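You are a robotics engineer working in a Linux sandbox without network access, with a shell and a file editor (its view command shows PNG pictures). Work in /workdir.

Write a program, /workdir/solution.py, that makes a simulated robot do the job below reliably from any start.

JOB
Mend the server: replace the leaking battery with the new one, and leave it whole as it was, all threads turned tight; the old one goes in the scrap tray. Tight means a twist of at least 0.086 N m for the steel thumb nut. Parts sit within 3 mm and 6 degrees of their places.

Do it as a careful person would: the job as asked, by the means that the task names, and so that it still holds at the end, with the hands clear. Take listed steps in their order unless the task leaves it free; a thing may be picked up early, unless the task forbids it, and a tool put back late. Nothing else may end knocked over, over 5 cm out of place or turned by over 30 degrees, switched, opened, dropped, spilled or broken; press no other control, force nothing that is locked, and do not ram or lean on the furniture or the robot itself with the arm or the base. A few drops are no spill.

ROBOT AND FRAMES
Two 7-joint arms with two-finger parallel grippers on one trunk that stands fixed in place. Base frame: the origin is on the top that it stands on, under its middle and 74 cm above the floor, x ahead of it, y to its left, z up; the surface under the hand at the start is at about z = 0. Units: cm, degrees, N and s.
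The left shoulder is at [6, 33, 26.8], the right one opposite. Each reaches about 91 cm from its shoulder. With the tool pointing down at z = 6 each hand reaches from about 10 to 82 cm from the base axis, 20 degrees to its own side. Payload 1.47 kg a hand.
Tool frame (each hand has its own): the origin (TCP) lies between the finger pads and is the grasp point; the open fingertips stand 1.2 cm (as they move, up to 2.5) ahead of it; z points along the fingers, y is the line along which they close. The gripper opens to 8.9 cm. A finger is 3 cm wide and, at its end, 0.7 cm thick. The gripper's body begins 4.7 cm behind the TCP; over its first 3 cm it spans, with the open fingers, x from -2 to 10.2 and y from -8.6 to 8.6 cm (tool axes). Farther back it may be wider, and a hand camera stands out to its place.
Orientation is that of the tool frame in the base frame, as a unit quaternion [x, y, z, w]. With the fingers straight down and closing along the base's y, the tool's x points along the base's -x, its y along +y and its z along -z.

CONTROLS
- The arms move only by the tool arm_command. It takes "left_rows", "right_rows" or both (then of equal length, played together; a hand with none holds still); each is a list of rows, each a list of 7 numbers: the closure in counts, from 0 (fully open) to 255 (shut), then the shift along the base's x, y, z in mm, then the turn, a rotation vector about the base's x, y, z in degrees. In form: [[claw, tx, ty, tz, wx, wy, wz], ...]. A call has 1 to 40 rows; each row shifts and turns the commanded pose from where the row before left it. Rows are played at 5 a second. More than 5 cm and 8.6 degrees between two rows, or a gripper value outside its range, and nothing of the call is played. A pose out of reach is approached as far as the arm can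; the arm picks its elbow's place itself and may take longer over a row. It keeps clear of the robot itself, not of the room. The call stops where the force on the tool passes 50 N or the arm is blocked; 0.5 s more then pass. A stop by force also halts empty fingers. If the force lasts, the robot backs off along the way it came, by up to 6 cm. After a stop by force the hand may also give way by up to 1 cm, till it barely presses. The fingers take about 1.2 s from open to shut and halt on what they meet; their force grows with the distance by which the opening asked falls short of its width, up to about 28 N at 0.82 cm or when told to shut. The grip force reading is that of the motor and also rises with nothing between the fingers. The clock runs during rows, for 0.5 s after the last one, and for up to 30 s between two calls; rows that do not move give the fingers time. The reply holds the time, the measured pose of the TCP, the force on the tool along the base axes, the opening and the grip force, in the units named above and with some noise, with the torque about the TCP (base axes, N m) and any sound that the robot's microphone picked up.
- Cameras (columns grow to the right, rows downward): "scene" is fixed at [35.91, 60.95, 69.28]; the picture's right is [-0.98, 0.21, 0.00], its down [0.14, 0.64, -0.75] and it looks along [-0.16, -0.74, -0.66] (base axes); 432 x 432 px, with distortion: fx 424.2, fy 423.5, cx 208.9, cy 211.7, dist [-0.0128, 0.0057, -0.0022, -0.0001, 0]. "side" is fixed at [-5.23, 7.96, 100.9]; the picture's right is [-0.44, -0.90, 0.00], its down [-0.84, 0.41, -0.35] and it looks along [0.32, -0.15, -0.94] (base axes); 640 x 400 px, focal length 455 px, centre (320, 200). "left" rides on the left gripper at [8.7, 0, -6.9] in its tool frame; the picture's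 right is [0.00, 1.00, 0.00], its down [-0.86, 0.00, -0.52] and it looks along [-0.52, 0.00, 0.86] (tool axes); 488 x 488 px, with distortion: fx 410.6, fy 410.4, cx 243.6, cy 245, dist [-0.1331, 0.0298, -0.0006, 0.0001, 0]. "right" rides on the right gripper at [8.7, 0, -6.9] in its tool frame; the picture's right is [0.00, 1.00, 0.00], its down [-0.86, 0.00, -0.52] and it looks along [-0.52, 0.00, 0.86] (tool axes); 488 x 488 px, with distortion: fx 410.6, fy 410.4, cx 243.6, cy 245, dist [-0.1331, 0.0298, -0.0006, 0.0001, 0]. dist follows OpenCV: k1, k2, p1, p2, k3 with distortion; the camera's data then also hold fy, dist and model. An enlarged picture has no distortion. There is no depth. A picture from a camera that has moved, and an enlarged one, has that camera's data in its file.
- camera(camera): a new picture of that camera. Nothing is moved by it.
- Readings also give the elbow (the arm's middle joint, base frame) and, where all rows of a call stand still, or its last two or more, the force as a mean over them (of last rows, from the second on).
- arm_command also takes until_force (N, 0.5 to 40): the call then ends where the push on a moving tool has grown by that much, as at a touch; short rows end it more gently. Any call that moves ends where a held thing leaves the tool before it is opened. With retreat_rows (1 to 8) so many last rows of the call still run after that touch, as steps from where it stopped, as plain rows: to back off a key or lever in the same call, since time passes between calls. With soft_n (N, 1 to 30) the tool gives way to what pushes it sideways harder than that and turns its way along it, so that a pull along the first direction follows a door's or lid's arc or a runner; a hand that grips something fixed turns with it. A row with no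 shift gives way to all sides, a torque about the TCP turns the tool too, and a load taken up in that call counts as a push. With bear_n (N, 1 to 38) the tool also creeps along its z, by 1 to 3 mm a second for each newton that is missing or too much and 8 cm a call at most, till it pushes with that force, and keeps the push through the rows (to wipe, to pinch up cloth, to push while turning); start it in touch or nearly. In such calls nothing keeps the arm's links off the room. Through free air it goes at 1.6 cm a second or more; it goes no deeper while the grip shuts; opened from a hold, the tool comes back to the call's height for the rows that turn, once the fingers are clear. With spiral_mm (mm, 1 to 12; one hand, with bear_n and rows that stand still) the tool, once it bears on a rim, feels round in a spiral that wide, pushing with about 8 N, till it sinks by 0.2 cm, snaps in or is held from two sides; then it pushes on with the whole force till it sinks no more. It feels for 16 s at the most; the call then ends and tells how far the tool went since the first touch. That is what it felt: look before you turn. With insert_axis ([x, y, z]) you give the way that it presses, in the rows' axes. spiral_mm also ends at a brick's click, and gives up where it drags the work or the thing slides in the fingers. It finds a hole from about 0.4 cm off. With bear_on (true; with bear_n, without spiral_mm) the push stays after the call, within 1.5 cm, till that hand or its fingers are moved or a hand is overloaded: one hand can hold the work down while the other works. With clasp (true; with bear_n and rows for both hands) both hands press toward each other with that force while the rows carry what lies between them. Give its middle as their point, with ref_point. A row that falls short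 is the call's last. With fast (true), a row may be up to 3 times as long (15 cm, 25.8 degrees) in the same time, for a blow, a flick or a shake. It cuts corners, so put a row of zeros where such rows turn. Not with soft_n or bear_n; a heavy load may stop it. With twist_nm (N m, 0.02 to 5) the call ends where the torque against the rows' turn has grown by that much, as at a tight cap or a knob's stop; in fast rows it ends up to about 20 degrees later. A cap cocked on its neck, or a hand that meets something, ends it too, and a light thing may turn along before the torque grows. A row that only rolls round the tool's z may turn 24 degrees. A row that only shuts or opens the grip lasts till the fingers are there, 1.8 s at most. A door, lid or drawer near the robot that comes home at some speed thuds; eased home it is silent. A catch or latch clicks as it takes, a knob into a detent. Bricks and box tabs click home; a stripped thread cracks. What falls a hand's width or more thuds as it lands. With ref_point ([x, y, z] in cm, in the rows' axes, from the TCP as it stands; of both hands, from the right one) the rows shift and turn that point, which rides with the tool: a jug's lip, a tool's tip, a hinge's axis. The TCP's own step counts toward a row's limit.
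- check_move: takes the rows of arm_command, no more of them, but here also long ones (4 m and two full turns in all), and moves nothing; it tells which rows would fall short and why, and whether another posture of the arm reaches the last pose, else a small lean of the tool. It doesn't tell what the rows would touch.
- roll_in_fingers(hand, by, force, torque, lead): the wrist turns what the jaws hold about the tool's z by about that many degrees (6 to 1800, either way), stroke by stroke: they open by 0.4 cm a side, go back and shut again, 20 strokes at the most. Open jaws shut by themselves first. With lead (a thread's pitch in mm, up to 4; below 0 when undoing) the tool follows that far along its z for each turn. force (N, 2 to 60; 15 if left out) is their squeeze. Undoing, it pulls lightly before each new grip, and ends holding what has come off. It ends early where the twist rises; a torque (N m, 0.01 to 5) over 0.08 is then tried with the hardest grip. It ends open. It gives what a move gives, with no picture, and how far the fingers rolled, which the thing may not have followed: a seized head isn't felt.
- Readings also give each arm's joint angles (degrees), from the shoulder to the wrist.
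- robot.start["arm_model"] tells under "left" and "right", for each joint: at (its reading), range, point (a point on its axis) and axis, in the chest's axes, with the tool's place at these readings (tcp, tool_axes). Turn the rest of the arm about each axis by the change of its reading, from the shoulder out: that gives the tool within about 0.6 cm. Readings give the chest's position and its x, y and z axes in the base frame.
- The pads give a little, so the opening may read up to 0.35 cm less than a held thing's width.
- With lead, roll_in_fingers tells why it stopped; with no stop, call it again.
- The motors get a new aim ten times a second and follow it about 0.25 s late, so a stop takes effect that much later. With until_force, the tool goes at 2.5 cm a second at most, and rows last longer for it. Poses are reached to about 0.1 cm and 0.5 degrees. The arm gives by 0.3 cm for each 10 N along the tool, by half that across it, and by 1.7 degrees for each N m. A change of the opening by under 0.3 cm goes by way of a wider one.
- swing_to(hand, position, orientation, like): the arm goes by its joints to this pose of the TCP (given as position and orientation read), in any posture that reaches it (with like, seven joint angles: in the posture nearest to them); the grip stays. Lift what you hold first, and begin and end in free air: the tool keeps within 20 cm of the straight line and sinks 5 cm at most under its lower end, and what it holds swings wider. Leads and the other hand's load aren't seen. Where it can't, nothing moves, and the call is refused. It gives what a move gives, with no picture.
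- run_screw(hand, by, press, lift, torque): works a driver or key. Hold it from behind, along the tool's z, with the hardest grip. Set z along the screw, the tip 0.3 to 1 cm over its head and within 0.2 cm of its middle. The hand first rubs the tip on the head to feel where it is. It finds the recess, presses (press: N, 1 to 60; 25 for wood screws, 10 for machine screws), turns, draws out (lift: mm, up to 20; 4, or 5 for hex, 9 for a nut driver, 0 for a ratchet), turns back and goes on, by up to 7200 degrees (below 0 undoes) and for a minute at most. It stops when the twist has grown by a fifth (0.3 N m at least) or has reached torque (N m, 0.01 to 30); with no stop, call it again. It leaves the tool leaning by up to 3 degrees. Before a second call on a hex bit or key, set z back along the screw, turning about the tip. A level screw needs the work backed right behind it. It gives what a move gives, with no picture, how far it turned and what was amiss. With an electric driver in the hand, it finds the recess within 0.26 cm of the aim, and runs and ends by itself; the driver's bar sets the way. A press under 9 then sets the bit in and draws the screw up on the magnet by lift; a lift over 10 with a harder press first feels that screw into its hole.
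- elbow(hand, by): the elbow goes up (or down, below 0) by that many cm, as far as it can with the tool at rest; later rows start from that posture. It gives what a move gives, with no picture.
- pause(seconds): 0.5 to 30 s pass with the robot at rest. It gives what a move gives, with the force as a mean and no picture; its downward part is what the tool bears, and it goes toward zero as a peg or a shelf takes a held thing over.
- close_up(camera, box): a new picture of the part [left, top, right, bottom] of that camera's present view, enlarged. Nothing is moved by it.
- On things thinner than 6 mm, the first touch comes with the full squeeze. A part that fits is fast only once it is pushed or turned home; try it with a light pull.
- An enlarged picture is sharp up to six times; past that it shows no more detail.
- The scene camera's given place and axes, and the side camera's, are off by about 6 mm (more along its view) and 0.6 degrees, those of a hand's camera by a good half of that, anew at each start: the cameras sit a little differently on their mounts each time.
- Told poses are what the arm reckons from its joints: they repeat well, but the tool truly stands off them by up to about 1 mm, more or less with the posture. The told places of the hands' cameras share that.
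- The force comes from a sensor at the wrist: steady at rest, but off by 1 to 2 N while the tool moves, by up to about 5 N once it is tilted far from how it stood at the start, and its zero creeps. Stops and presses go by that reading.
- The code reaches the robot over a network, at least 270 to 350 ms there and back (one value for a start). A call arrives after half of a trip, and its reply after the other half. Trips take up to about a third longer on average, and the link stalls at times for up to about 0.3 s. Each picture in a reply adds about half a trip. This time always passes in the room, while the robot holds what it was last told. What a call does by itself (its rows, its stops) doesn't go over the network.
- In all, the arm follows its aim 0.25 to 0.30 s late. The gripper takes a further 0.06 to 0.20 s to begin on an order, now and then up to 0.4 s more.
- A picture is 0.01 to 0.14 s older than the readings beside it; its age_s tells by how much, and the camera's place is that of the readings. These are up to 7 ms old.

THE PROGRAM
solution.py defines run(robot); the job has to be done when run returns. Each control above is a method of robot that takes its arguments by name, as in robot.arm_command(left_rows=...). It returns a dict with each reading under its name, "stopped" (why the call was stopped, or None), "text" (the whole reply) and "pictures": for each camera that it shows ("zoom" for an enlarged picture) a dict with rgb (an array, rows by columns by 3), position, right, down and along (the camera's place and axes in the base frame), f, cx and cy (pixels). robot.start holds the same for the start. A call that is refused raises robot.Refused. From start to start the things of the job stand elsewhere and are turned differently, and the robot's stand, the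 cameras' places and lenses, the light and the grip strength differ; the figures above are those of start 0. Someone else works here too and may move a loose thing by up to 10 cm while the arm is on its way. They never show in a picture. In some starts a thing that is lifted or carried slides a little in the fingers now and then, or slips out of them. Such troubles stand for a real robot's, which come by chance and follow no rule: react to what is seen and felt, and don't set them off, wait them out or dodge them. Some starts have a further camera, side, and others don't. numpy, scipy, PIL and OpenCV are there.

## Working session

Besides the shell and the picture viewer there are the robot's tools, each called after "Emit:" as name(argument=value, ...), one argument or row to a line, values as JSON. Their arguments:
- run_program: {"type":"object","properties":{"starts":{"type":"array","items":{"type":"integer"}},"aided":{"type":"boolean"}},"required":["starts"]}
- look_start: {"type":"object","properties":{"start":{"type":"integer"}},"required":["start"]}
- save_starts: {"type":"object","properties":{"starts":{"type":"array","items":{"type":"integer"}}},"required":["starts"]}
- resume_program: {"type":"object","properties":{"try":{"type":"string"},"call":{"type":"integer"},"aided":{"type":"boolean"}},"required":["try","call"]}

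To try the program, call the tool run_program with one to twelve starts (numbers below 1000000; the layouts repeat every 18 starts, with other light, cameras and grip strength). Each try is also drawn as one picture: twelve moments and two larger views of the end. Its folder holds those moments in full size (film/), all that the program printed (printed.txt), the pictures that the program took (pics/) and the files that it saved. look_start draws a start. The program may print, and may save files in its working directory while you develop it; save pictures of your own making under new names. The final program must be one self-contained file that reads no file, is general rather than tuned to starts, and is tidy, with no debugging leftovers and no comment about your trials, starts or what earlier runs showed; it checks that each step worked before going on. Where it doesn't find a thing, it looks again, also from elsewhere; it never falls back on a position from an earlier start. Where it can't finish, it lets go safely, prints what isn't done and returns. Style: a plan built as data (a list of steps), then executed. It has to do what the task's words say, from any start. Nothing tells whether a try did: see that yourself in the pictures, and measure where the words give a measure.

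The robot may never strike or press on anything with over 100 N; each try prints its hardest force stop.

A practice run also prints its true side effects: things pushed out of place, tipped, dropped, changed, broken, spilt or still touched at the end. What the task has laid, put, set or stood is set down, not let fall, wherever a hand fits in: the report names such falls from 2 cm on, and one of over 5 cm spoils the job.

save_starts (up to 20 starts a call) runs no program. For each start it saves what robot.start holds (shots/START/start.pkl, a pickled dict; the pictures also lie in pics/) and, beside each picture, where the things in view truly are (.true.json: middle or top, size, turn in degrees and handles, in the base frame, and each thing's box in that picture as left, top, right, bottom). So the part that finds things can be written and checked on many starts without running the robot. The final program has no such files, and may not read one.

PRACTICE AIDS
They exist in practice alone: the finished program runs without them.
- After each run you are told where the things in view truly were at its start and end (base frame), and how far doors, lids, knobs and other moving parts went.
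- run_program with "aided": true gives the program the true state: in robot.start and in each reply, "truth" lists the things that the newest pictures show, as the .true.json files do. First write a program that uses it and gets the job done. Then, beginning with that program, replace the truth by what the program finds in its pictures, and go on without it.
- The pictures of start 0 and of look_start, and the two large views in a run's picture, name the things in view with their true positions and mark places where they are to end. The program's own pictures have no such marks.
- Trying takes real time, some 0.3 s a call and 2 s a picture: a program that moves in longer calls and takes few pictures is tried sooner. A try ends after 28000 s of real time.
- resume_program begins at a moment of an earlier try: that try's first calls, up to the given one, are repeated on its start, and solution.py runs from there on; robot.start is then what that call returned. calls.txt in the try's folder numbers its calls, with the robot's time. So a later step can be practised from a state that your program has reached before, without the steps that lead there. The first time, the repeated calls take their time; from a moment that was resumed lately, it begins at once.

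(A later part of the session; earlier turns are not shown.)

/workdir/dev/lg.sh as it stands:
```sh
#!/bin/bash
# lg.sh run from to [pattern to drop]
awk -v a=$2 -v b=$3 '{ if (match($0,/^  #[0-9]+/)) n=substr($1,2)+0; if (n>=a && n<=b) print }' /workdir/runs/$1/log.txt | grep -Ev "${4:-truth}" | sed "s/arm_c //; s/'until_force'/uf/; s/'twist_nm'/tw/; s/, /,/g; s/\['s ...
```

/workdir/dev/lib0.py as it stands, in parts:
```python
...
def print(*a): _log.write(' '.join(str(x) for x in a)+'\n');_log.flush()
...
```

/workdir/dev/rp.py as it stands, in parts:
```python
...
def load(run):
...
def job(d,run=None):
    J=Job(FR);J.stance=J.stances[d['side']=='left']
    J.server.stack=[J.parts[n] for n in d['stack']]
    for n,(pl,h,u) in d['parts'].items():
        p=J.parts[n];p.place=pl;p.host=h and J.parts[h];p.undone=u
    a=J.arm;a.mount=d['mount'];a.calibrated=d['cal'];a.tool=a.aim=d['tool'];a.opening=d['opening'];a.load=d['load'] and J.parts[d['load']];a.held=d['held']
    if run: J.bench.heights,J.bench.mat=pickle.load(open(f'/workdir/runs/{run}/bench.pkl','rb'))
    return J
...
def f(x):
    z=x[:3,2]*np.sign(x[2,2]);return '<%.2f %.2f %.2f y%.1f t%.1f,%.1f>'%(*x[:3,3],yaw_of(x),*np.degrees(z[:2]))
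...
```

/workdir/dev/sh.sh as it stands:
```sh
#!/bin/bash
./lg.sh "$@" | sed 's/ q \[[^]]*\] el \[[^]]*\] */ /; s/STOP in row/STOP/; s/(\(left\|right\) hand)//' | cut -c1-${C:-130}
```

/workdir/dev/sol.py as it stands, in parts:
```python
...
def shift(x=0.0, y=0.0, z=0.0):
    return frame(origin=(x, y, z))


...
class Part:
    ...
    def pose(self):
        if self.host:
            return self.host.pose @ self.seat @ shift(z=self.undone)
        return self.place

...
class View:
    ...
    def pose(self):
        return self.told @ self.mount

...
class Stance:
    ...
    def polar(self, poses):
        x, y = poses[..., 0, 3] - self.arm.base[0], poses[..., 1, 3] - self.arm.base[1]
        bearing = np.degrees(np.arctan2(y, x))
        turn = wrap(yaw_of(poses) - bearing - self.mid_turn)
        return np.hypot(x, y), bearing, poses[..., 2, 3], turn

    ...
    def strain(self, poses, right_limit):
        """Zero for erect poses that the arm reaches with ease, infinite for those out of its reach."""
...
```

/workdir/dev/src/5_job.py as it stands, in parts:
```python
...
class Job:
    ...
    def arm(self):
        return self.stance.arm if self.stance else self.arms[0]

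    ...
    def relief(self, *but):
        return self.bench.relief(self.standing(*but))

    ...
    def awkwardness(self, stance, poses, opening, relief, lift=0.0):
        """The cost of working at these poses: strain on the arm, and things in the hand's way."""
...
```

```bash
cd /workdir/dev; cat rp.py; sed -n '/^def pinches/,/^BASE/p' src/2_shapes.py | head -150; sed -n '/^class Part/,$p' src/2_shapes.py
```

```text
import pickle,sys,time
from util import *
import sol
from sol import *
np.set_printoptions(precision=2,suppress=True,linewidth=200)
def load(run):
    out={}
    with open(f'/workdir/runs/{run}/views.pkl','rb') as f:
        while True:
            try: d=pickle.load(f)
            except Exception: break
            out[d['n']]=d
    casts={d['side']:d.get('cast') for d in out.values()}
    for d in out.values(): d['cast']=casts[d['side']]
    return out
class FR:
    start=start(0)
    class Refused(Exception): pass
def job(d,run=None):
    J=Job(FR);J.stance=J.stances[d['side']=='left']
    J.server.stack=[J.parts[n] for n in d['stack']]
    for n,(pl,h,u) in d['parts'].items():
        p=J.parts[n];p.place=pl;p.host=h and J.parts[h];p.undone=u
    a=J.arm;a.mount=d['mount'];a.calibrated=d['cal'];a.tool=a.aim=d['tool'];a.opening=d['opening'];a.load=d['load'] and J.parts[d['load']];a.held=d['held']
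    if run: J.bench.heights,J.bench.mat=pickle.load(open(f'/workdir/runs/{run}/bench.pkl','rb'))
    return J
KIND={n:k for n,k,s in PARTS}
def view(d,load=True):
    T=d['told']
    v=View(dict(rgb=cv2.imdecode(d['rgb'],1),right=T[:3,0],down=T[:3,1],along=T[:3,2],position=T[:3,3],f=d['focal'][0],fy=d['focal'][1],cx=d['centre'][0],cy=d['centre'][1],dist=d['lens']),d['mount'],(0,0) if d.get('cast') is None else d['cast'])
    for c in finger_corners(d['opening']): v.mask(apply(d['tool'],c),3 if d['cal'] else 20)
    if load and d['load']:
        for p in KIND[d['load']].prisms: v.mask(apply(d['tool']@d['held'],p.corners),6)
    v.n=d['n'];return v
def draw(v,items,k=1):
    o=cv2.resize(v.rgb.astype(np.uint8),None,fx=k,fy=k,interpolation=cv2.INTER_CUBIC)
    for (pose,prisms),col in zip(items,[(255,0,0),(0,255,255),(255,0,255),(255,255,0)]*5):
        for u in v.outline(pose,prisms)[2]: cv2.circle(o,tuple(int(a) for a in np.round(((u+.5)*k-.5)*16)),14,col,-1,cv2.LINE_AA,4)
    return o
def f(x):
    z=x[:3,2]*np.sign(x[2,2]);return '<%.2f %.2f %.2f y%.1f t%.1f,%.1f>'%(*x[:3,3],yaw_of(x),*np.degrees(z[:2]))
def chart(J):
    h=J.relief();o=cv2.applyColorMap((h*8).clip(0,255).astype(np.uint8),cv2.COLORMAP_JET)[...,::-1].copy();o[h==0]=(230,200,150);o[(h==0)&J.bench.mat]=(150,200,150)
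    return cv2.resize(o[::-1,::-1],None,fx=2,fy=2,interpolation=cv2.INTER_NEAREST)
import re,ast
SHORT={'server':'servbase','scrap tray':'scratray','new battery':'newbatt','leaking battery':'leakbatt','battery clamp':'battclam','main board':'mainboar','drive board':'drivboar','cover':'servcove','left nut':'thumnut','right nut':'thumnut'}
MID={'server':4.35,'scrap tray':1.5,'new battery':.96,'leaking battery':.98,'battery clamp':1.4,'main board':1.1,'drive board':.8,'cover':4.73,'left nut':.66,'right nut':.66}
def truths(run):
    out={}
    for l in open(f'/workdir/runs/{run}/log.txt'):
        m=re.match(r'  #(\d+) truth (.*)',l)
        if m: out[int(m[1])]=ast.literal_eval(m[2])
    return out
def tr(T,name,pose):
    c=[t for t in T if t[0]==SHORT[name]]
    return min(c,key=lambda t:norm(t[1]-pose[:3,3])) if c else None
def pinches(point, width, turn=(0, 0, 0)):
    """Makeshift grips from all round a line through the point: the y axis, after the given turn."""
    return [Grip(twist([*point, *turn]) @ spin(side) @ twist([0, 0, 0, 0, pitch, 0])
                 @ hanging(along, 0, fingertip(width) - depth, 0), width, 3 + 2 * abs(along), False)
            for side in (0, 180) for pitch in range(0, 360, 30)
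            for along, depth in ((0, 0.75), (-0.75, 0.45), (0.75, 0.45))]


class Kind:
    """The build of a thing, in a frame at the middle of its underside.

    patches are (colour, points) pairs to find it by. On its way down into the server it first
    meets its guides at the height entry over its seat. It stays standing after each quarter turn
    about the axis tumble.
    """

    def __init__(self, prisms, patches, grips=(), entry=0.0, tumble=(0, 1, 0)):
        self.prisms, self.patches, self.entry = prisms, patches, entry
        self.holds = [grip for grip in grips if grip.exact]
        self.pinches = [grip for grip in grips if not grip.exact]
        self.corners = np.concatenate([prism.corners for prism in prisms])
        self.size = np.ptp(self.corners, axis=0)
        self.round = len(prisms[0].outline) > 4
        self.middle = shift(*prisms[0].corners.mean(0))
        self.bulk = grid(*(span(min(ends), max(ends), 2.2) for ends in self.corners.T))
        turned = [twist([0, 0, 0, *np.multiply(tumble, 90 * quarter)]) @ inv(self.middle) for quarter in range(4)]
        self.rests = [shift(z=-apply(pose, self.corners)[:, 2].min()) @ pose for pose in turned]

    def grounded(self, pose):
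        """The pose, set exactly upright on the bench if it is about so."""
        level = upright(*(pose @ self.middle)[:2, 3], 0, yaw_of(pose))
        strays = norm(apply(pose, self.corners) - apply(level, self.corners), axis=1)
        return level if strays.max() < 0.4 and abs(pose[2, 3]) < 0.25 else pose

    @cached_property
    def grips(self):
        """The holds, and those pinches that the thing's own shape leaves room for."""
        return self.holds + [grip for grip in self.pinches
                             if clash(grip.pose, grip.width, [(np.eye(4), self.prisms)]) < -0.05]

    @cached_property
    def skins(self):
        """The coloured faces that no other prism covers, as (colour, skin) pairs."""
        skins = []
        for prism in self.prisms:
            if prism.colour:
                skin = prism.skin(np.sqrt(self.size[0] * self.size[1:].sum()) / 8)
                outside = skin[:, :3] + 0.05 * skin[:, 3:] / norm(skin[:, 3:], axis=1)[:, None]
                covers = [other.depth(outside) > -0.04 for other in self.prisms if other is not prism]
                skins.append((prism.colour, skin[~np.any(covers, axis=0)]))
        return skins


BATTERY_GRIPS = holds((0, 0, 0.95), 3.7) + pinches((0, 0, 0.95), 3.7) + pinches((0, 0, 0.95), 7, ALONG_X)
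BASE = Kind(
class Part:
    """A thing of the job. While it sits in the server, its pose follows the server's."""

    def __init__(self, name, kind, seat=None):
        self.name, self.kind, self.seat = name, kind, seat
        self.seated = [prism.moved(seat[:3, 3]) for prism in kind.prisms] if seat is not None else []
        self.place, self.host, self.stack, self.missed_widths = None, None, [], []
        self.lost, self.examined, self.undone = False, False, 0.0

    @property
    def pose(self):
        if self.host:
            return self.host.pose @ self.seat @ shift(z=self.undone)
        return self.place

    @property
    def prisms(self):
        return self.kind.prisms + [prism for part in self.stack for prism in part.seated]

    @property
    def height(self):
        return max(prism.high for prism in self.prisms)

    @property
    def body(self):
        return self.pose, TRAY_WALLS if self.kind is TRAY else self.prisms

    @property
    def corners(self):
        return apply(self.pose, np.concatenate([prism.corners for prism in self.prisms]))

    @property
    def middle(self):
        return (self.pose @ self.kind.middle)[:3, 3]

    @property
    def stands(self):
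        """Whether it stands upright on the bench."""
        return not self.lost and self.kind.grounded(self.pose)[2, 3] == 0

    @property
    def square(self):
        """Whether it stands or sits so that its pose can be told exactly."""
        return bool(self.host) or self.stands

    @property
    def face(self):
        """The kind of the part that shows from above, and its pose in this thing's frame."""
        wide = [part for part in self.stack if part.kind.size[0] > 2 * ROD_X]
        return (wide[-1].kind, wide[-1].seat) if wide else (self.kind, np.eye(4))

    def found(self, pose, before):
        """Note where it is; of its two ways round, that is taken which is closer to the pose before."""
        turned = before is not None and np.trace((inv(before) @ pose)[:2, :2]) < 0
        self.place, self.lost, self.undone = pose @ spin(180 * turned), False, 0.0
        if self.kind.round and abs(pose[2, 2]) < 0.9:
            self.place = pose @ spin(np.degrees(np.arctan2(pose[2, 1], pose[2, 0])))

    def join(self, host, undone=0.0):
        self.host, self.undone = host, undone
        host.stack.append(self)

    def leave(self):
        if self.host:
            self.host.stack.remove(self)
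            self.place, self.host, self.examined = self.pose, None, True
```

```bash
cd /workdir/dev; cat > t25.py <<'E'
from rp import *
r='027_start58';D=load(r);J=job(D[374],r)
p=J.spare;print(f(p.pose),J.bench.right_limit)
for st in J.stances:
  for g in p.kind.holds:
    for nm,P in (('take',p.pose),('put',J.server.pose@p.seat)):
        T=P@g.pose
        if st.arm.side=='right': print(st.arm.side,st.flip,nm,np.array(st.polar(T)),st.strain(T[None],J.bench.right_limit),st.strain((shift(z=9)@T)[None],J.bench.right_limit),J.awkwardness(st,T[None],5.1,J.bench.relief([]),9))
E
python t25.py; grep -n "choose new batt\|limit" ../runs/0{21,23,26}_start{22,40}/log.txt | cut -c1-200
```

```text
<8.45 -19.26 -0.00 y12.0 t-0.0,-0.0> -69.0
right 0 take [ 13.97  79.88   3.37 -67.9 ] [inf] [inf] [inf]
right 0 put [ 21.48  19.2    4.35 -91.67] [inf] [inf] [inf]
right 0 take [ 13.97  79.88   3.37 112.1 ] [inf] [inf] [inf]
right 0 put [21.48 19.2   4.35 88.33] [inf] [inf] [inf]
right 1 take [13.97 79.88  3.37 77.1 ] [inf] [inf] [inf]
right 1 put [21.48 19.2   4.35 53.33] [0.] [0.] [0.]
right 1 take [  13.97   79.88    3.37 -102.9 ] [inf] [inf] [inf]
right 1 put [  21.48   19.2     4.35 -126.67] [0.] [0.] [0.]
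right -1 take [ 13.97  79.88   3.37 147.1 ] [inf] [inf] [inf]
right -1 put [ 21.48  19.2    4.35 123.33] [0.] [0.] [0.]
right -1 take [ 13.97  79.88   3.37 -32.9 ] [inf] [inf] [inf]
right -1 put [ 21.48  19.2    4.35 -56.67] [0.] [0.] [0.]
../runs/021_start40/log.txt:108:limit -69.0
../runs/023_start22/log.txt:111:limit -69.0
../runs/023_start22/log.txt:686: = choose new battery -> 5.05 rightF G3.7E <26.09 -26.14 0.95 y-70.8 t-0.0,-0.0> True 
../runs/023_start22/log.txt:697: = choose new battery -> 4.96 rightF G3.7E <26.09 -26.14 0.95 y-70.8 t-0.0,-0.0> True 
../runs/023_start22/log.txt:766: = choose new battery -> 5.78 rightF G3.7E <26.09 -26.14 0.95 y-70.8 t-0.0,-0.0> True 
../runs/023_start22/log.txt:845: = choose new battery -> inf None None None False 
../runs/023_start22/log.txt:846: = choose new battery -> 34.08 rightN G3.7 <47.19 5.39 3.50 y30.0 T90.0> False (4.2s)
../runs/023_start22/log.txt:929: = choose new battery -> inf None None None False 
../runs/023_start22/log.txt:930: = choose new battery -> 16.38 rightN G3.7 <48.00 5.86 0.00 y30.0 t0.0,0.0> False (4.3s)
../runs/023_start22/log.txt:943: = choose new battery -> inf None None None False 
../runs/023_start22/log.txt:944: = choose new battery -> 16.96 leftN G3.7 <48.00 5.86 0.00 y-30.0 t0.0,0.0> False (4.3s)
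../runs/023_start22/log.txt:1022: = choose new battery -> 0.04 leftN G3.7E <26.09 -26.14 0.95 y-70.8 t-0.0,-0.0> True 
../runs/026_start22/log.txt:103:limit -69.0 casts [array([-0.01, -0.04]), array([ 0.  , -0.04])]
../runs/026_start22/log.txt:393: = choose new battery -> 45.04 rightF G3.7E <26.22 -25.95 0.96 y-72.9 t-0.0,-0.0> True 
../runs/026_start22/log.txt:394: = choose new battery -> 18.06 rightF G3.7 <32.00 -53.95 0.00 y-60.0 t0.0,0.0> False (3.4s)grep: ../runs/021_start22/log.txt: No such file or directory
grep: ../runs/023_start40/log.txt: No such file or directory
grep: ../runs/026_start40/log.txt: No such file or directory
```

```bash
cd /workdir/dev; W=400 C=190 ./sh.sh 027_start22 355 392 'sightings|colour_share|truth'; python - <<'E'
from rp import *
D=load('027_start22');print([n for n in D if n>320])
E
```

```text
  #358 t696 r 36  <30.81 -34.19 14.57 y-150.0 T179.8> w 8.8 F [-0.3,0.3,0.0] Tz 0.01 
 = views_round leaking battery 14.61 -1 -> v347,351,355,359 
 = fit v347,351,355,359 P3 <36.58 -30.03 1.83 y-157.2 T90.5> -> (<36.57 -30.01 1.89 y-157.3 T90.0> 0.63) 
 = fit v347,351,355,359 P3 <37.31 -31.79 1.83 y-157.3 T89.9> -> (<37.31 -31.78 1.89 y-157.3 T90.0> 0.63) 
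 = fit v347,351,355,359 P3 <37.31 -31.79 1.86 y22.6 T90.2> -> (<37.31 -31.78 1.89 y22.7 T90.0> 0.62) 
 = fit v347,351,355,359 P3 <36.58 -30.01 1.85 y22.8 T90.5> -> (<36.57 -30.01 1.89 y22.7 T90.0> 0.63) 
 = fit v347,351,355,359 P3 <36.56 -29.97 1.79 y-157.2 T89.5> -> (<36.57 -30.01 1.89 y-157.3 T90.0> 0.64) 
 = run -> (<36.57 -30.01 1.89 y-157.3 T90.0> 0.64) (4.2s)
 = found <36.57 -30.01 1.89 y-157.3 T90.0> -> None 
 = choose leaking battery -> inf None None None False 
 = choose leaking battery -> 93.72 rightN G7.0 <44.00 -62.15 -0.06 y-120.0 t0.0,0.0> False (3.8s)
 > adopt rightN
 > calibrate leaking battery
 > inspect leaking battery <37.15 -31.39 2.84 y-67.3 T150.0>
  #361 t709 r 18  <37.13 -31.26 24.92 y-67.6 T179.7> w 8.8 F [-0.2,0.4,0.1] Tz 0.0 
 = fit v362 P3 <36.57 -30.01 1.89 y-157.3 T90.0> -> (<36.58 -30.10 1.89 y-157.4 T90.0> 0.81) 
 > grasp leaking battery G7.0
  #363 t711 r 1  <37.12 -31.26 24.92 y-67.2 T179.7> w 8.32 F [-0.6,0.3,0.0] Tz 0.0 
  #365 t714 r 9  <37.86 -33.23 28.42 y-67.5 T150.0> w 8.32 F [-0.4,0.4,0.3] Tz -0.03 
  #367 t724 r 40 {uf: 6.0} <37.91 -33.22 12.45 y-67.6 T150.0> w 8.32 F [-0.3,0.4,0.3] Tz -0.02 
  #368 t726 r 26 {uf: 6.0} <37.89 -33.19 10.37 y-67.8 T150.6> w 8.32 F [-0.6,0.3,0.2] Tz -0.05 STOP 7 : the force on the tool changed by as much as was asked; the commanded pose now l 
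!! SETBACK the hand met something on its way to the leaking battery
 > recover
  #369 t728 r 1  <37.91 -33.22 10.37 y-67.9 T150.1> w 8.8 F [-0.8,0.5,0.4] Tz -0.07 
  #370 t730 r 7  <38.43 -34.53 30.59 y-67.3 T150.2> w 8.8 F [-0.6,0.9,0.1] Tz -0.04 
 = choose leaking battery -> inf None None None False 
 = choose leaking battery -> 99.21 rightN G7.0 <44.00 -62.15 -0.06 y-120.0 t0.0,0.0> False (3.0s)
 > adopt rightN
 > calibrate leaking battery
 > inspect leaking battery <37.15 -31.48 2.84 y-67.5 T150.0>
  #372 t736 r 10  <33.49 -33.04 25.00 y-67.4 T179.5> w 8.8 F [-0.4,0.8,0.1] Tz -0.01 
 = fit v373 P3 <36.58 -30.10 1.89 y-157.4 T90.0> -> (<36.55 -30.11 1.90 y-157.5 T90.0> 0.71) 
 > grasp leaking battery G7.0
  #374 t738 r 1  <33.49 -33.03 25.02 y-67.4 T179.6> w 8.32 F [-0.5,0.7,-0.1] Tz -0.01 
  #376 t742 r 10  <37.91 -33.34 28.51 y-67.3 T149.5> w 8.32 F [-0.6,0.2,0.2] Tz -0.05 
  #378 t751 r 40 {uf: 6.0} <37.85 -33.30 12.49 y-67.4 T149.5> w 8.32 F [-0.4,0.7,0.4] Tz -0.02 
  #379 t754 r 26 {uf: 6.0} <37.94 -33.38 10.29 y-67.4 T149.8> w 8.32 F [-0.6,0.1,0.7] Tz -0.06 STOP 8 : the force on the tool changed by as much as was asked; the commanded pose now l 
!! SETBACK the hand met something on its way to the leaking battery
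 > recover
  #380 t755 r 1  <37.87 -33.29 10.29 y-67.4 T149.8> w 8.8 F [-0.4,0.0,0.5] Tz -0.04 
  #381 t758 r 7  <38.42 -34.72 31.31 y-67.5 T150.0> w 8.8 F [-0.5,0.2,0.4] Tz -0.05 
 = choose leaking battery -> inf None None None False 
 = choose leaking battery -> 105.71 rightN G7.0 <44.00 -62.15 -0.06 y-120.0 t0.0,0.0> False (3.2s)
 > adopt rightN
 > calibrate leaking battery
 > inspect leaking battery <37.13 -31.50 2.85 y-67.5 T150.0>
  #383 t764 r 10  <33.34 -32.98 24.95 y-67.6 T179.7> w 8.8 F [-0.7,0.6,0.4] Tz -0.01 
 = fit v384 P3 <36.55 -30.11 1.90 y-157.5 T90.0> -> (<36.55 -30.05 1.90 y-157.4 T90.0> 0.69) 
 > grasp leaking battery G7.0
  #385 t766 r 1  <33.33 -32.98 24.97 y-67.6 T179.8> w 8.32 F [-0.8,0.5,0.2] Tz -0.01 
  #387 t770 r 10  <37.87 -33.20 28.52 y-67.3 T150.0> w 8.32 F [-0.4,0.3,0.2] Tz -0.02 
  #389 t779 r 40 {uf: 6.0} <37.84 -33.22 12.51 y-67.3 T150.1> w 8.32 F [-0.5,0.4,0.5] Tz -0.03 
  #390 t782 r 26 {uf: 6.0} <37.83 -33.23 9.70 y-67.3 T150.2> w 8.32 F [-0.7,0.6,0.6] Tz -0.05 STOP 9 : the force on the tool changed by as much as was asked; the commanded pose now l 
!! SETBACK the hand met something on its way to the leaking battery
 > recover
  #391 t783 r 1  <37.84 -33.25 9.71 y-67.3 T150.1> w 8.8 F [-0.2,0.6,0.4] Tz -0.02 
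  #392 t785 r 7  <38.36 -34.61 30.67 y-67.1 T150.1> w 8.8 F [-0.4,0.6,0.3] Tz -0.03 
 = choose leaking battery -> inf None None None False 
 = choose leaking battery -> 113.20 rightN G7.0 <44.00 -62.15 -0.06 y-120.0 t0.0,0.0> False (3.8s)
 > adopt rightN
 > calibrate leaking battery
 > inspect leaking battery <37.12 -31.43 2.85 y-67.4 T150.0>
[331, 335, 339, 343, 347, 351, 355, 359, 362, 373, 384, 395, 406, 417, 428]
```

View /workdir/runs/027_start22/film.png

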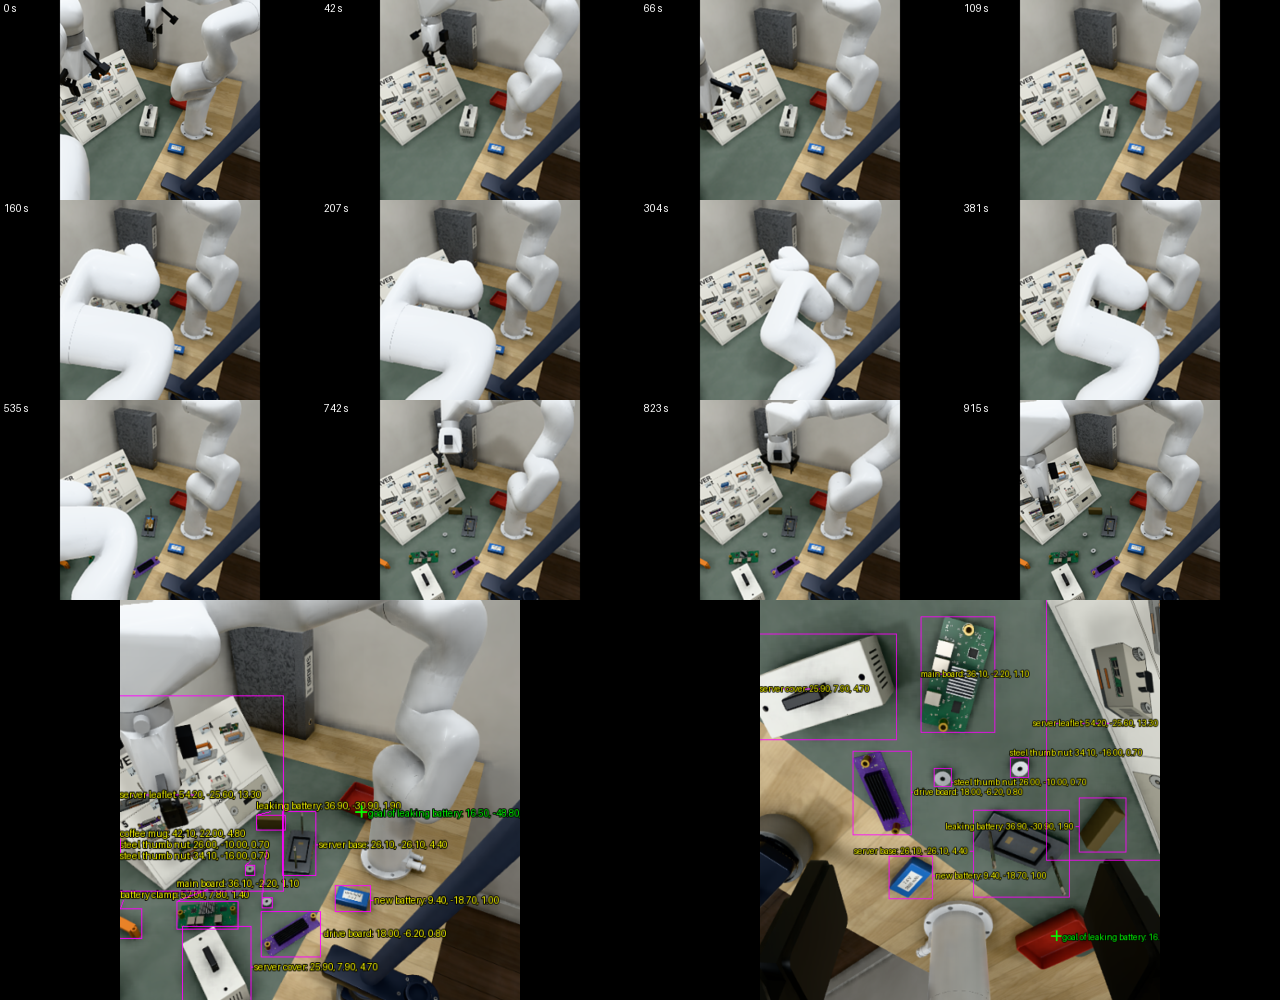

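```bash
cd /workdir/dev; sed -n '/^BATTERY_GRIPS/,/^class Part/p' src/2_shapes.py; grep -h "choose" ../runs/027_start68/log.txt | head -8; grep -h "choose" ../runs/027_start*/log.txt | awk '{for(i=1;i<=NF;i++) if($i=="->") {c=$(i+1); if (c>6) print FILENAME, $0}}' | cut -c1-110 | head -40
```

```text
BATTERY_GRIPS = holds((0, 0, 0.95), 3.7) + pinches((0, 0, 0.95), 3.7) + pinches((0, 0, 0.95), 7, ALONG_X)
BASE = Kind(
    [slab(13.2, 6.4, 0.9, 1), slab(13.2, 6.4, 0, 0.9, weight=0.2),
     *at_rods(0.25, 1, 8.3), *at_rods(0.14, 8.55, ROD_TOP),
     *(slab(7.6, 0.2, 1, 1.65, y=y) for y in (-2.05, 2.05)),
     *(slab(0.2, 4.3, 1, 1.65, x=x) for x in (-3.7, 3.7))],
    [("grey", field(12.6, 5.8, 1, (8.2, 4.9))), ("dark", field(7.5, 4.2, 1.4, (7.3, 4))),
     ("not grey", field(15.6, 8.8, 1, (14, 7.2)))])
OLD_BATTERY = Kind(
    [slab(6.88, 3.62, 0.06, 1.86, colour="olive"),
     slab(5.4, 3.6, 1.9, 1.9, x=-0.7, weight=0, colour="brown"),
     slab(1.4, 3.6, 1.9, 1.9, x=2.7, weight=0, colour="blue")],
    [("blue", field(0.8, 3, 1.9, (9, 1.4), x=2.8)), ("brown", field(4.6, 3, 1.9, x=-0.8)),
     ("not blue", field(9, 5.7, 1.9, (8, 4.7)))],
    BATTERY_GRIPS, entry=0.7)
NEW_BATTERY = Kind(
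    [slab(7, 3.7, 0, 1.88, colour="blue"), slab(4.3, 2.12, 1.9, 1.9, colour="pale")],
    [("blue", field(6.4, 3.1, 1.9, (4.9, 2.7))), ("pale", field(3.6, 1.4, 1.9)),
     ("not blue", field(9, 5.7, 1.9, (8, 4.7)))],
    BATTERY_GRIPS, entry=0.7)
CLAMP = Kind(
    [slab(9.95, 1.8, 2.1, 2.8, colour="orange"),
     *at_rods(0.54, 0, 2.8, 0.5), *at_rods(0.31, 2.8, 2.8),
     *(slab(0.6, 1.8, 0, 2.1, x=x, weight=0.3, colour="orange") for x in (-4.7, 4.7))],
    [("orange", field(11, 1.2, 2.8)), ("not orange", field(14, 4, 2.8, (12.8, 2.8)))],
    holds((0, 0, 2.05), 1.8) + pinches((0, 0, 2.3), 1.8) + pinches((0, 0, 2.45), 0.7, ALONG_Z)
    + pinches((-5.22, 0, 0.8), 1.64, ALONG_X) + pinches((5.22, 0, 0.8), 1.64, ALONG_X),
    entry=7.7, tumble=(1, 0, 0))
MAIN_BOARD = Kind(
    [slab(12.2, 5.6, 0.4, 0.56, colour="green"), *at_rods(0.54, 0, 2.2), *at_rods(0.31, 2.2, 2.2),
     slab(2.95, 3, 0.56, 2, y=0.8, weight=0.5),
     *(slab(1.5, 1.7, 0.56, 1.9, x=x, y=-1.95, weight=0.5) for x in (-3, -1.2, 2.65))],
    [("green", field(11.6, 5, 0.56, (8.2, 9))), ("green", field(8, 2.6, 0.56, (4, 9), y=1.2)),
     ("not green", field(14.6, 8, 0.56, (13, 6.4)))],
    holds((0, 0.8, 0.8), 3, (-90, 90)) + holds((0, 0, 0.1), 5.6, cost=3) + pinches((0, 0, 0.6), 5.6)
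    + pinches((0, 0.8, 1.6), 3, ALONG_X) + pinches((0, 0.8, 1.2), 1.6, ALONG_Z),
    entry=4.9)
DRIVE_BOARD = Kind(
    [slab(12.2, 4, 0.2, 0.36, colour="purple"), *at_rods(0.54, 0, 1.6), *at_rods(0.31, 1.6, 1.6),
     slab(7.2, 2.2, 0.36, 1.33, colour="dark")],
    [("purple", field(11.6, 3.4, 0.36, (7.8, 2.9))), ("dark", field(6.6, 1.6, 1.3)),
     ("not purple", field(14.6, 6.4, 0.36, (13, 4.8)))],
    holds((0, 0, 0.5), 2.2) + pinches((0, 0, 1.25), 2.2) + pinches((0, 0, 0.77), 1.13, ALONG_Z)
    + [grip for grip in pinches((0, 0, 0.3), 4) if grip.pose[2, 2] > -0.6],
    entry=2.7)
COVER = Kind(
    [slab(13.2, 6.4, 0, 6.8, colour="grey"), slab(3.94, 1.16, 8.75, 9.48, colour="dark"),
     *at_rods(0.31, 6.8, 6.8),
     *(slab(0.55, 1.16, 6.8, 8.75, x=x, weight=0.5) for x in (-1.45, 1.45))],
    [("pale", field(12.4, 5.6, 6.8, (6, 3.6))), ("dark", field(3.2, 0.5, 9.3)),
     ("not pale", field(16, 9.2, 6.8, (14.2, 7.4)))],
    holds((0, 0, 7.8), 1.2) + pinches((0, 0, 8.8), 1.2) + pinches((0, 0, 9), 3.94, ALONG_X)
    + pinches((0, 0, 2), 6.4),
    entry=1.1)
NUT = Kind(
    [post(1.09, 0.3, 1.3, weight=0.5, colour="grey"), post(0.62, 0, 0.3, weight=0.5),
     post(1.09, 1.3, 1.3), post(0.31, 1.3, 1.3, weight=2, colour="dim"),
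     post(1.09, 0.3, 0.29), post(0.62, 0, -0.01, weight=0.5),
     post(0.31, 0, -0.01, weight=2, colour="dim")],
    [("grey", field(1.4, 1.4, 1.3, (0.9, 0.9))), ("dim", field(0.2, 0.2, 1.3)),
     ("not grey", field(3.6, 3.6, 1.3, (2.8, 2.8)))],
    holds((0, 0, 0.32), NUT_WIDTH, range(0, 360, 45)) + pinches((0, 0, 0.65), 1.3, ALONG_Z)
    + [grip for yaw in (0, 45, 90, 135) for grip in pinches((0, 0, 0.8), NUT_WIDTH, (0, 0, yaw))],
    entry=0.9)
TRAY = Kind(
    [slab(12.7, 9.7, 0, 2.9), slab(12.1, 9.1, 2.9, 2.9, weight=0.2)],
    [("red", field(12.2, 9.2, 2.9, (8, 5))), ("not red", field(16, 13, 2.9, (14, 11)))])
TRAY_WALLS = [*(slab(12.7, 0.3, 0, 2.9, y=y) for y in (-4.7, 4.7)),
              *(slab(0.3, 9.7, 0, 2.9, x=x) for x in (-6.2, 6.2)), slab(12.7, 9.7, 0, 0.3)]

# Patches that tell front from back: window and stripe, the side without ports, the longer line.
FRONT_MARKS = {
    COVER: [("dark", grid(span(-3.8, 3.8, 0.4), [-3.2], span(3.6, 4.6, 0.3))),
            ("orange", grid(span(-2, 2, 0.2), [-3.2], (1.6, 1.7, 1.8)))],
    MAIN_BOARD: [("green", field(6.2, 1.0, 1.9, (5, 9), y=1.6))],
    NEW_BATTERY: [("dim", grid([*span(-1.7, -1.1, 0.06), *span(1.1, 1.7, 0.06)],
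                               span(-0.65, -0.25, 0.1), [1.9]))],
}


class Part:
 = choose left nut -> 0.91 rightN G2.1E <16.00 3.76 0.00 y0.0 t0.0,0.0> True (1.1s)
 = choose right nut -> 0.93 rightN G2.1E <34.00 25.79 0.00 y30.0 t0.0,0.0> True 
 = choose cover -> 3.27 rightN G1.2E <34.00 13.79 0.00 y-90.0 t0.0,0.0> True 
 = choose drive board -> 1.88 rightN G2.2E <26.00 31.65 0.00 y-150.0 t0.0,0.0> True 
 = choose main board -> 1.81 rightN G3.0E <14.00 15.62 0.00 y-90.0 t0.0,0.0> True 
 = choose battery clamp -> 2.37 rightN G1.8E <26.00 -0.33 0.00 y-90.0 t0.0,0.0> True 
 = choose leaking battery -> 12.28 leftN G3.7E <23.56 -25.13 0.32 y-26.7 t0.0,0.0> True 
 = choose leaking battery -> 11.60 leftN G7.0 <16.00 -8.39 -0.06 y90.0 t0.0,0.0> False (3.5s)
-  = choose leaking battery -> inf None None None False 
-  = choose leaking battery -> 93.72 rightN G7.0 <44.00 -62.15 -0.06 y-120.0 t0.0,0.0> False (3.8s)
-  = choose leaking battery -> inf None None None False 
-  = choose leaking battery -> 99.21 rightN G7.0 <44.00 -62.15 -0.06 y-120.0 t0.0,0.0> False (3.0s)
-  = choose leaking battery -> inf None None None False 
-  = choose leaking battery -> 105.71 rightN G7.0 <44.00 -62.15 -0.06 y-120.0 t0.0,0.0> False (3.2s)
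-  = choose leaking battery -> inf None None None False 
-  = choose leaking battery -> 113.20 rightN G7.0 <44.00 -62.15 -0.06 y-120.0 t0.0,0.0> False (3.8s)
-  = choose leaking battery -> inf None None None False 
-  = choose leaking battery -> 121.70 rightN G7.0 <44.00 -62.15 -0.06 y-120.0 t0.0,0.0> False (3.7s)
-  = choose leaking battery -> inf None None None False 
-  = choose leaking battery -> 131.19 rightN G7.0 <44.00 -62.15 -0.06 y-120.0 t0.0,0.0> False (3.1s)
-  = choose leaking battery -> inf None None None False 
-  = choose leaking battery -> 141.69 rightN G7.0 <44.00 -62.15 -0.06 y-120.0 t0.0,0.0> False (3.7s)
-  = choose new battery -> 41.03 leftN G3.7E <31.47 13.89 0.93 y-49.9 t-0.1,-0.0> True 
-  = choose new battery -> 10.84 leftN G3.7 <16.00 9.89 0.00 y-90.0 t0.0,0.0> False (4.0s)
-  = choose new battery -> 41.03 leftN G3.7E <31.47 13.89 0.93 y-49.9 t-0.1,-0.0> True 
-  = choose new battery -> 11.84 leftN G3.7 <16.00 9.89 0.00 y90.0 t0.0,0.0> False (3.5s)
-  = choose right nut -> inf None None None False (1.2s)
-  = choose right nut -> 28.14 leftN G2.1 <35.31 6.17 1.09 y-30.0 T90.0> False (16.5s)
-  = choose right nut -> inf None None None False (1.2s)
-  = choose right nut -> 12.72 rightN G2.1 <38.00 13.77 0.00 y-120.0 t0.0,0.0> True (16.1s)
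-  = choose right nut -> inf None None None False (1.2s)
-  = choose right nut -> 12.01 rightN G2.1 <40.00 9.73 0.00 y-120.0 t0.0,0.0> True (14.8s)
-  = choose new battery -> inf None None None False 
-  = choose new battery -> 20.98 rightF G3.7 <32.00 -53.95 0.00 y0.0 t0.0,0.0> False (3.9s)
-  = choose new battery -> inf None None None False 
-  = choose new battery -> 9.08 rightF G3.7 <36.00 -53.95 0.00 y150.0 t0.0,0.0> False (3.7s)
-  = choose new battery -> inf None None None False 
-  = choose new battery -> 9.34 rightF G3.7 <32.00 -49.95 0.00 y150.0 t0.0,0.0> False (3.7s)
-  = choose new battery -> inf None None None False 
-  = choose new battery -> 9.48 rightF G3.7 <32.00 -49.95 0.00 y-30.0 t0.0,0.0> False (4.3s)
-  = choose new battery -> inf None None None False 
-  = choose new battery -> 9.84 rightF G3.7 <32.00 -53.95 0.00 y120.0 t0.0,0.0> False (3.8s)
-  = choose new battery -> inf None None None False 
-  = choose new battery -> 10.14 rightF G3.7 <36.00 -53.95 0.00 y0.0 t0.0,0.0> False (4.0s)
-  = choose new battery -> inf None None None False 
-  = choose new battery -> 10.16 rightF G3.7 <32.00 -53.95 0.00 y-150.0 t0.0,0.0> False (4.4s)
-  = choose new battery -> inf None None None False 
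-  = choose new battery -> 10.16 rightF G3.7 <32.00 -49.95 0.00 y0.0 t0.0,0.0> False (4.4s)
```

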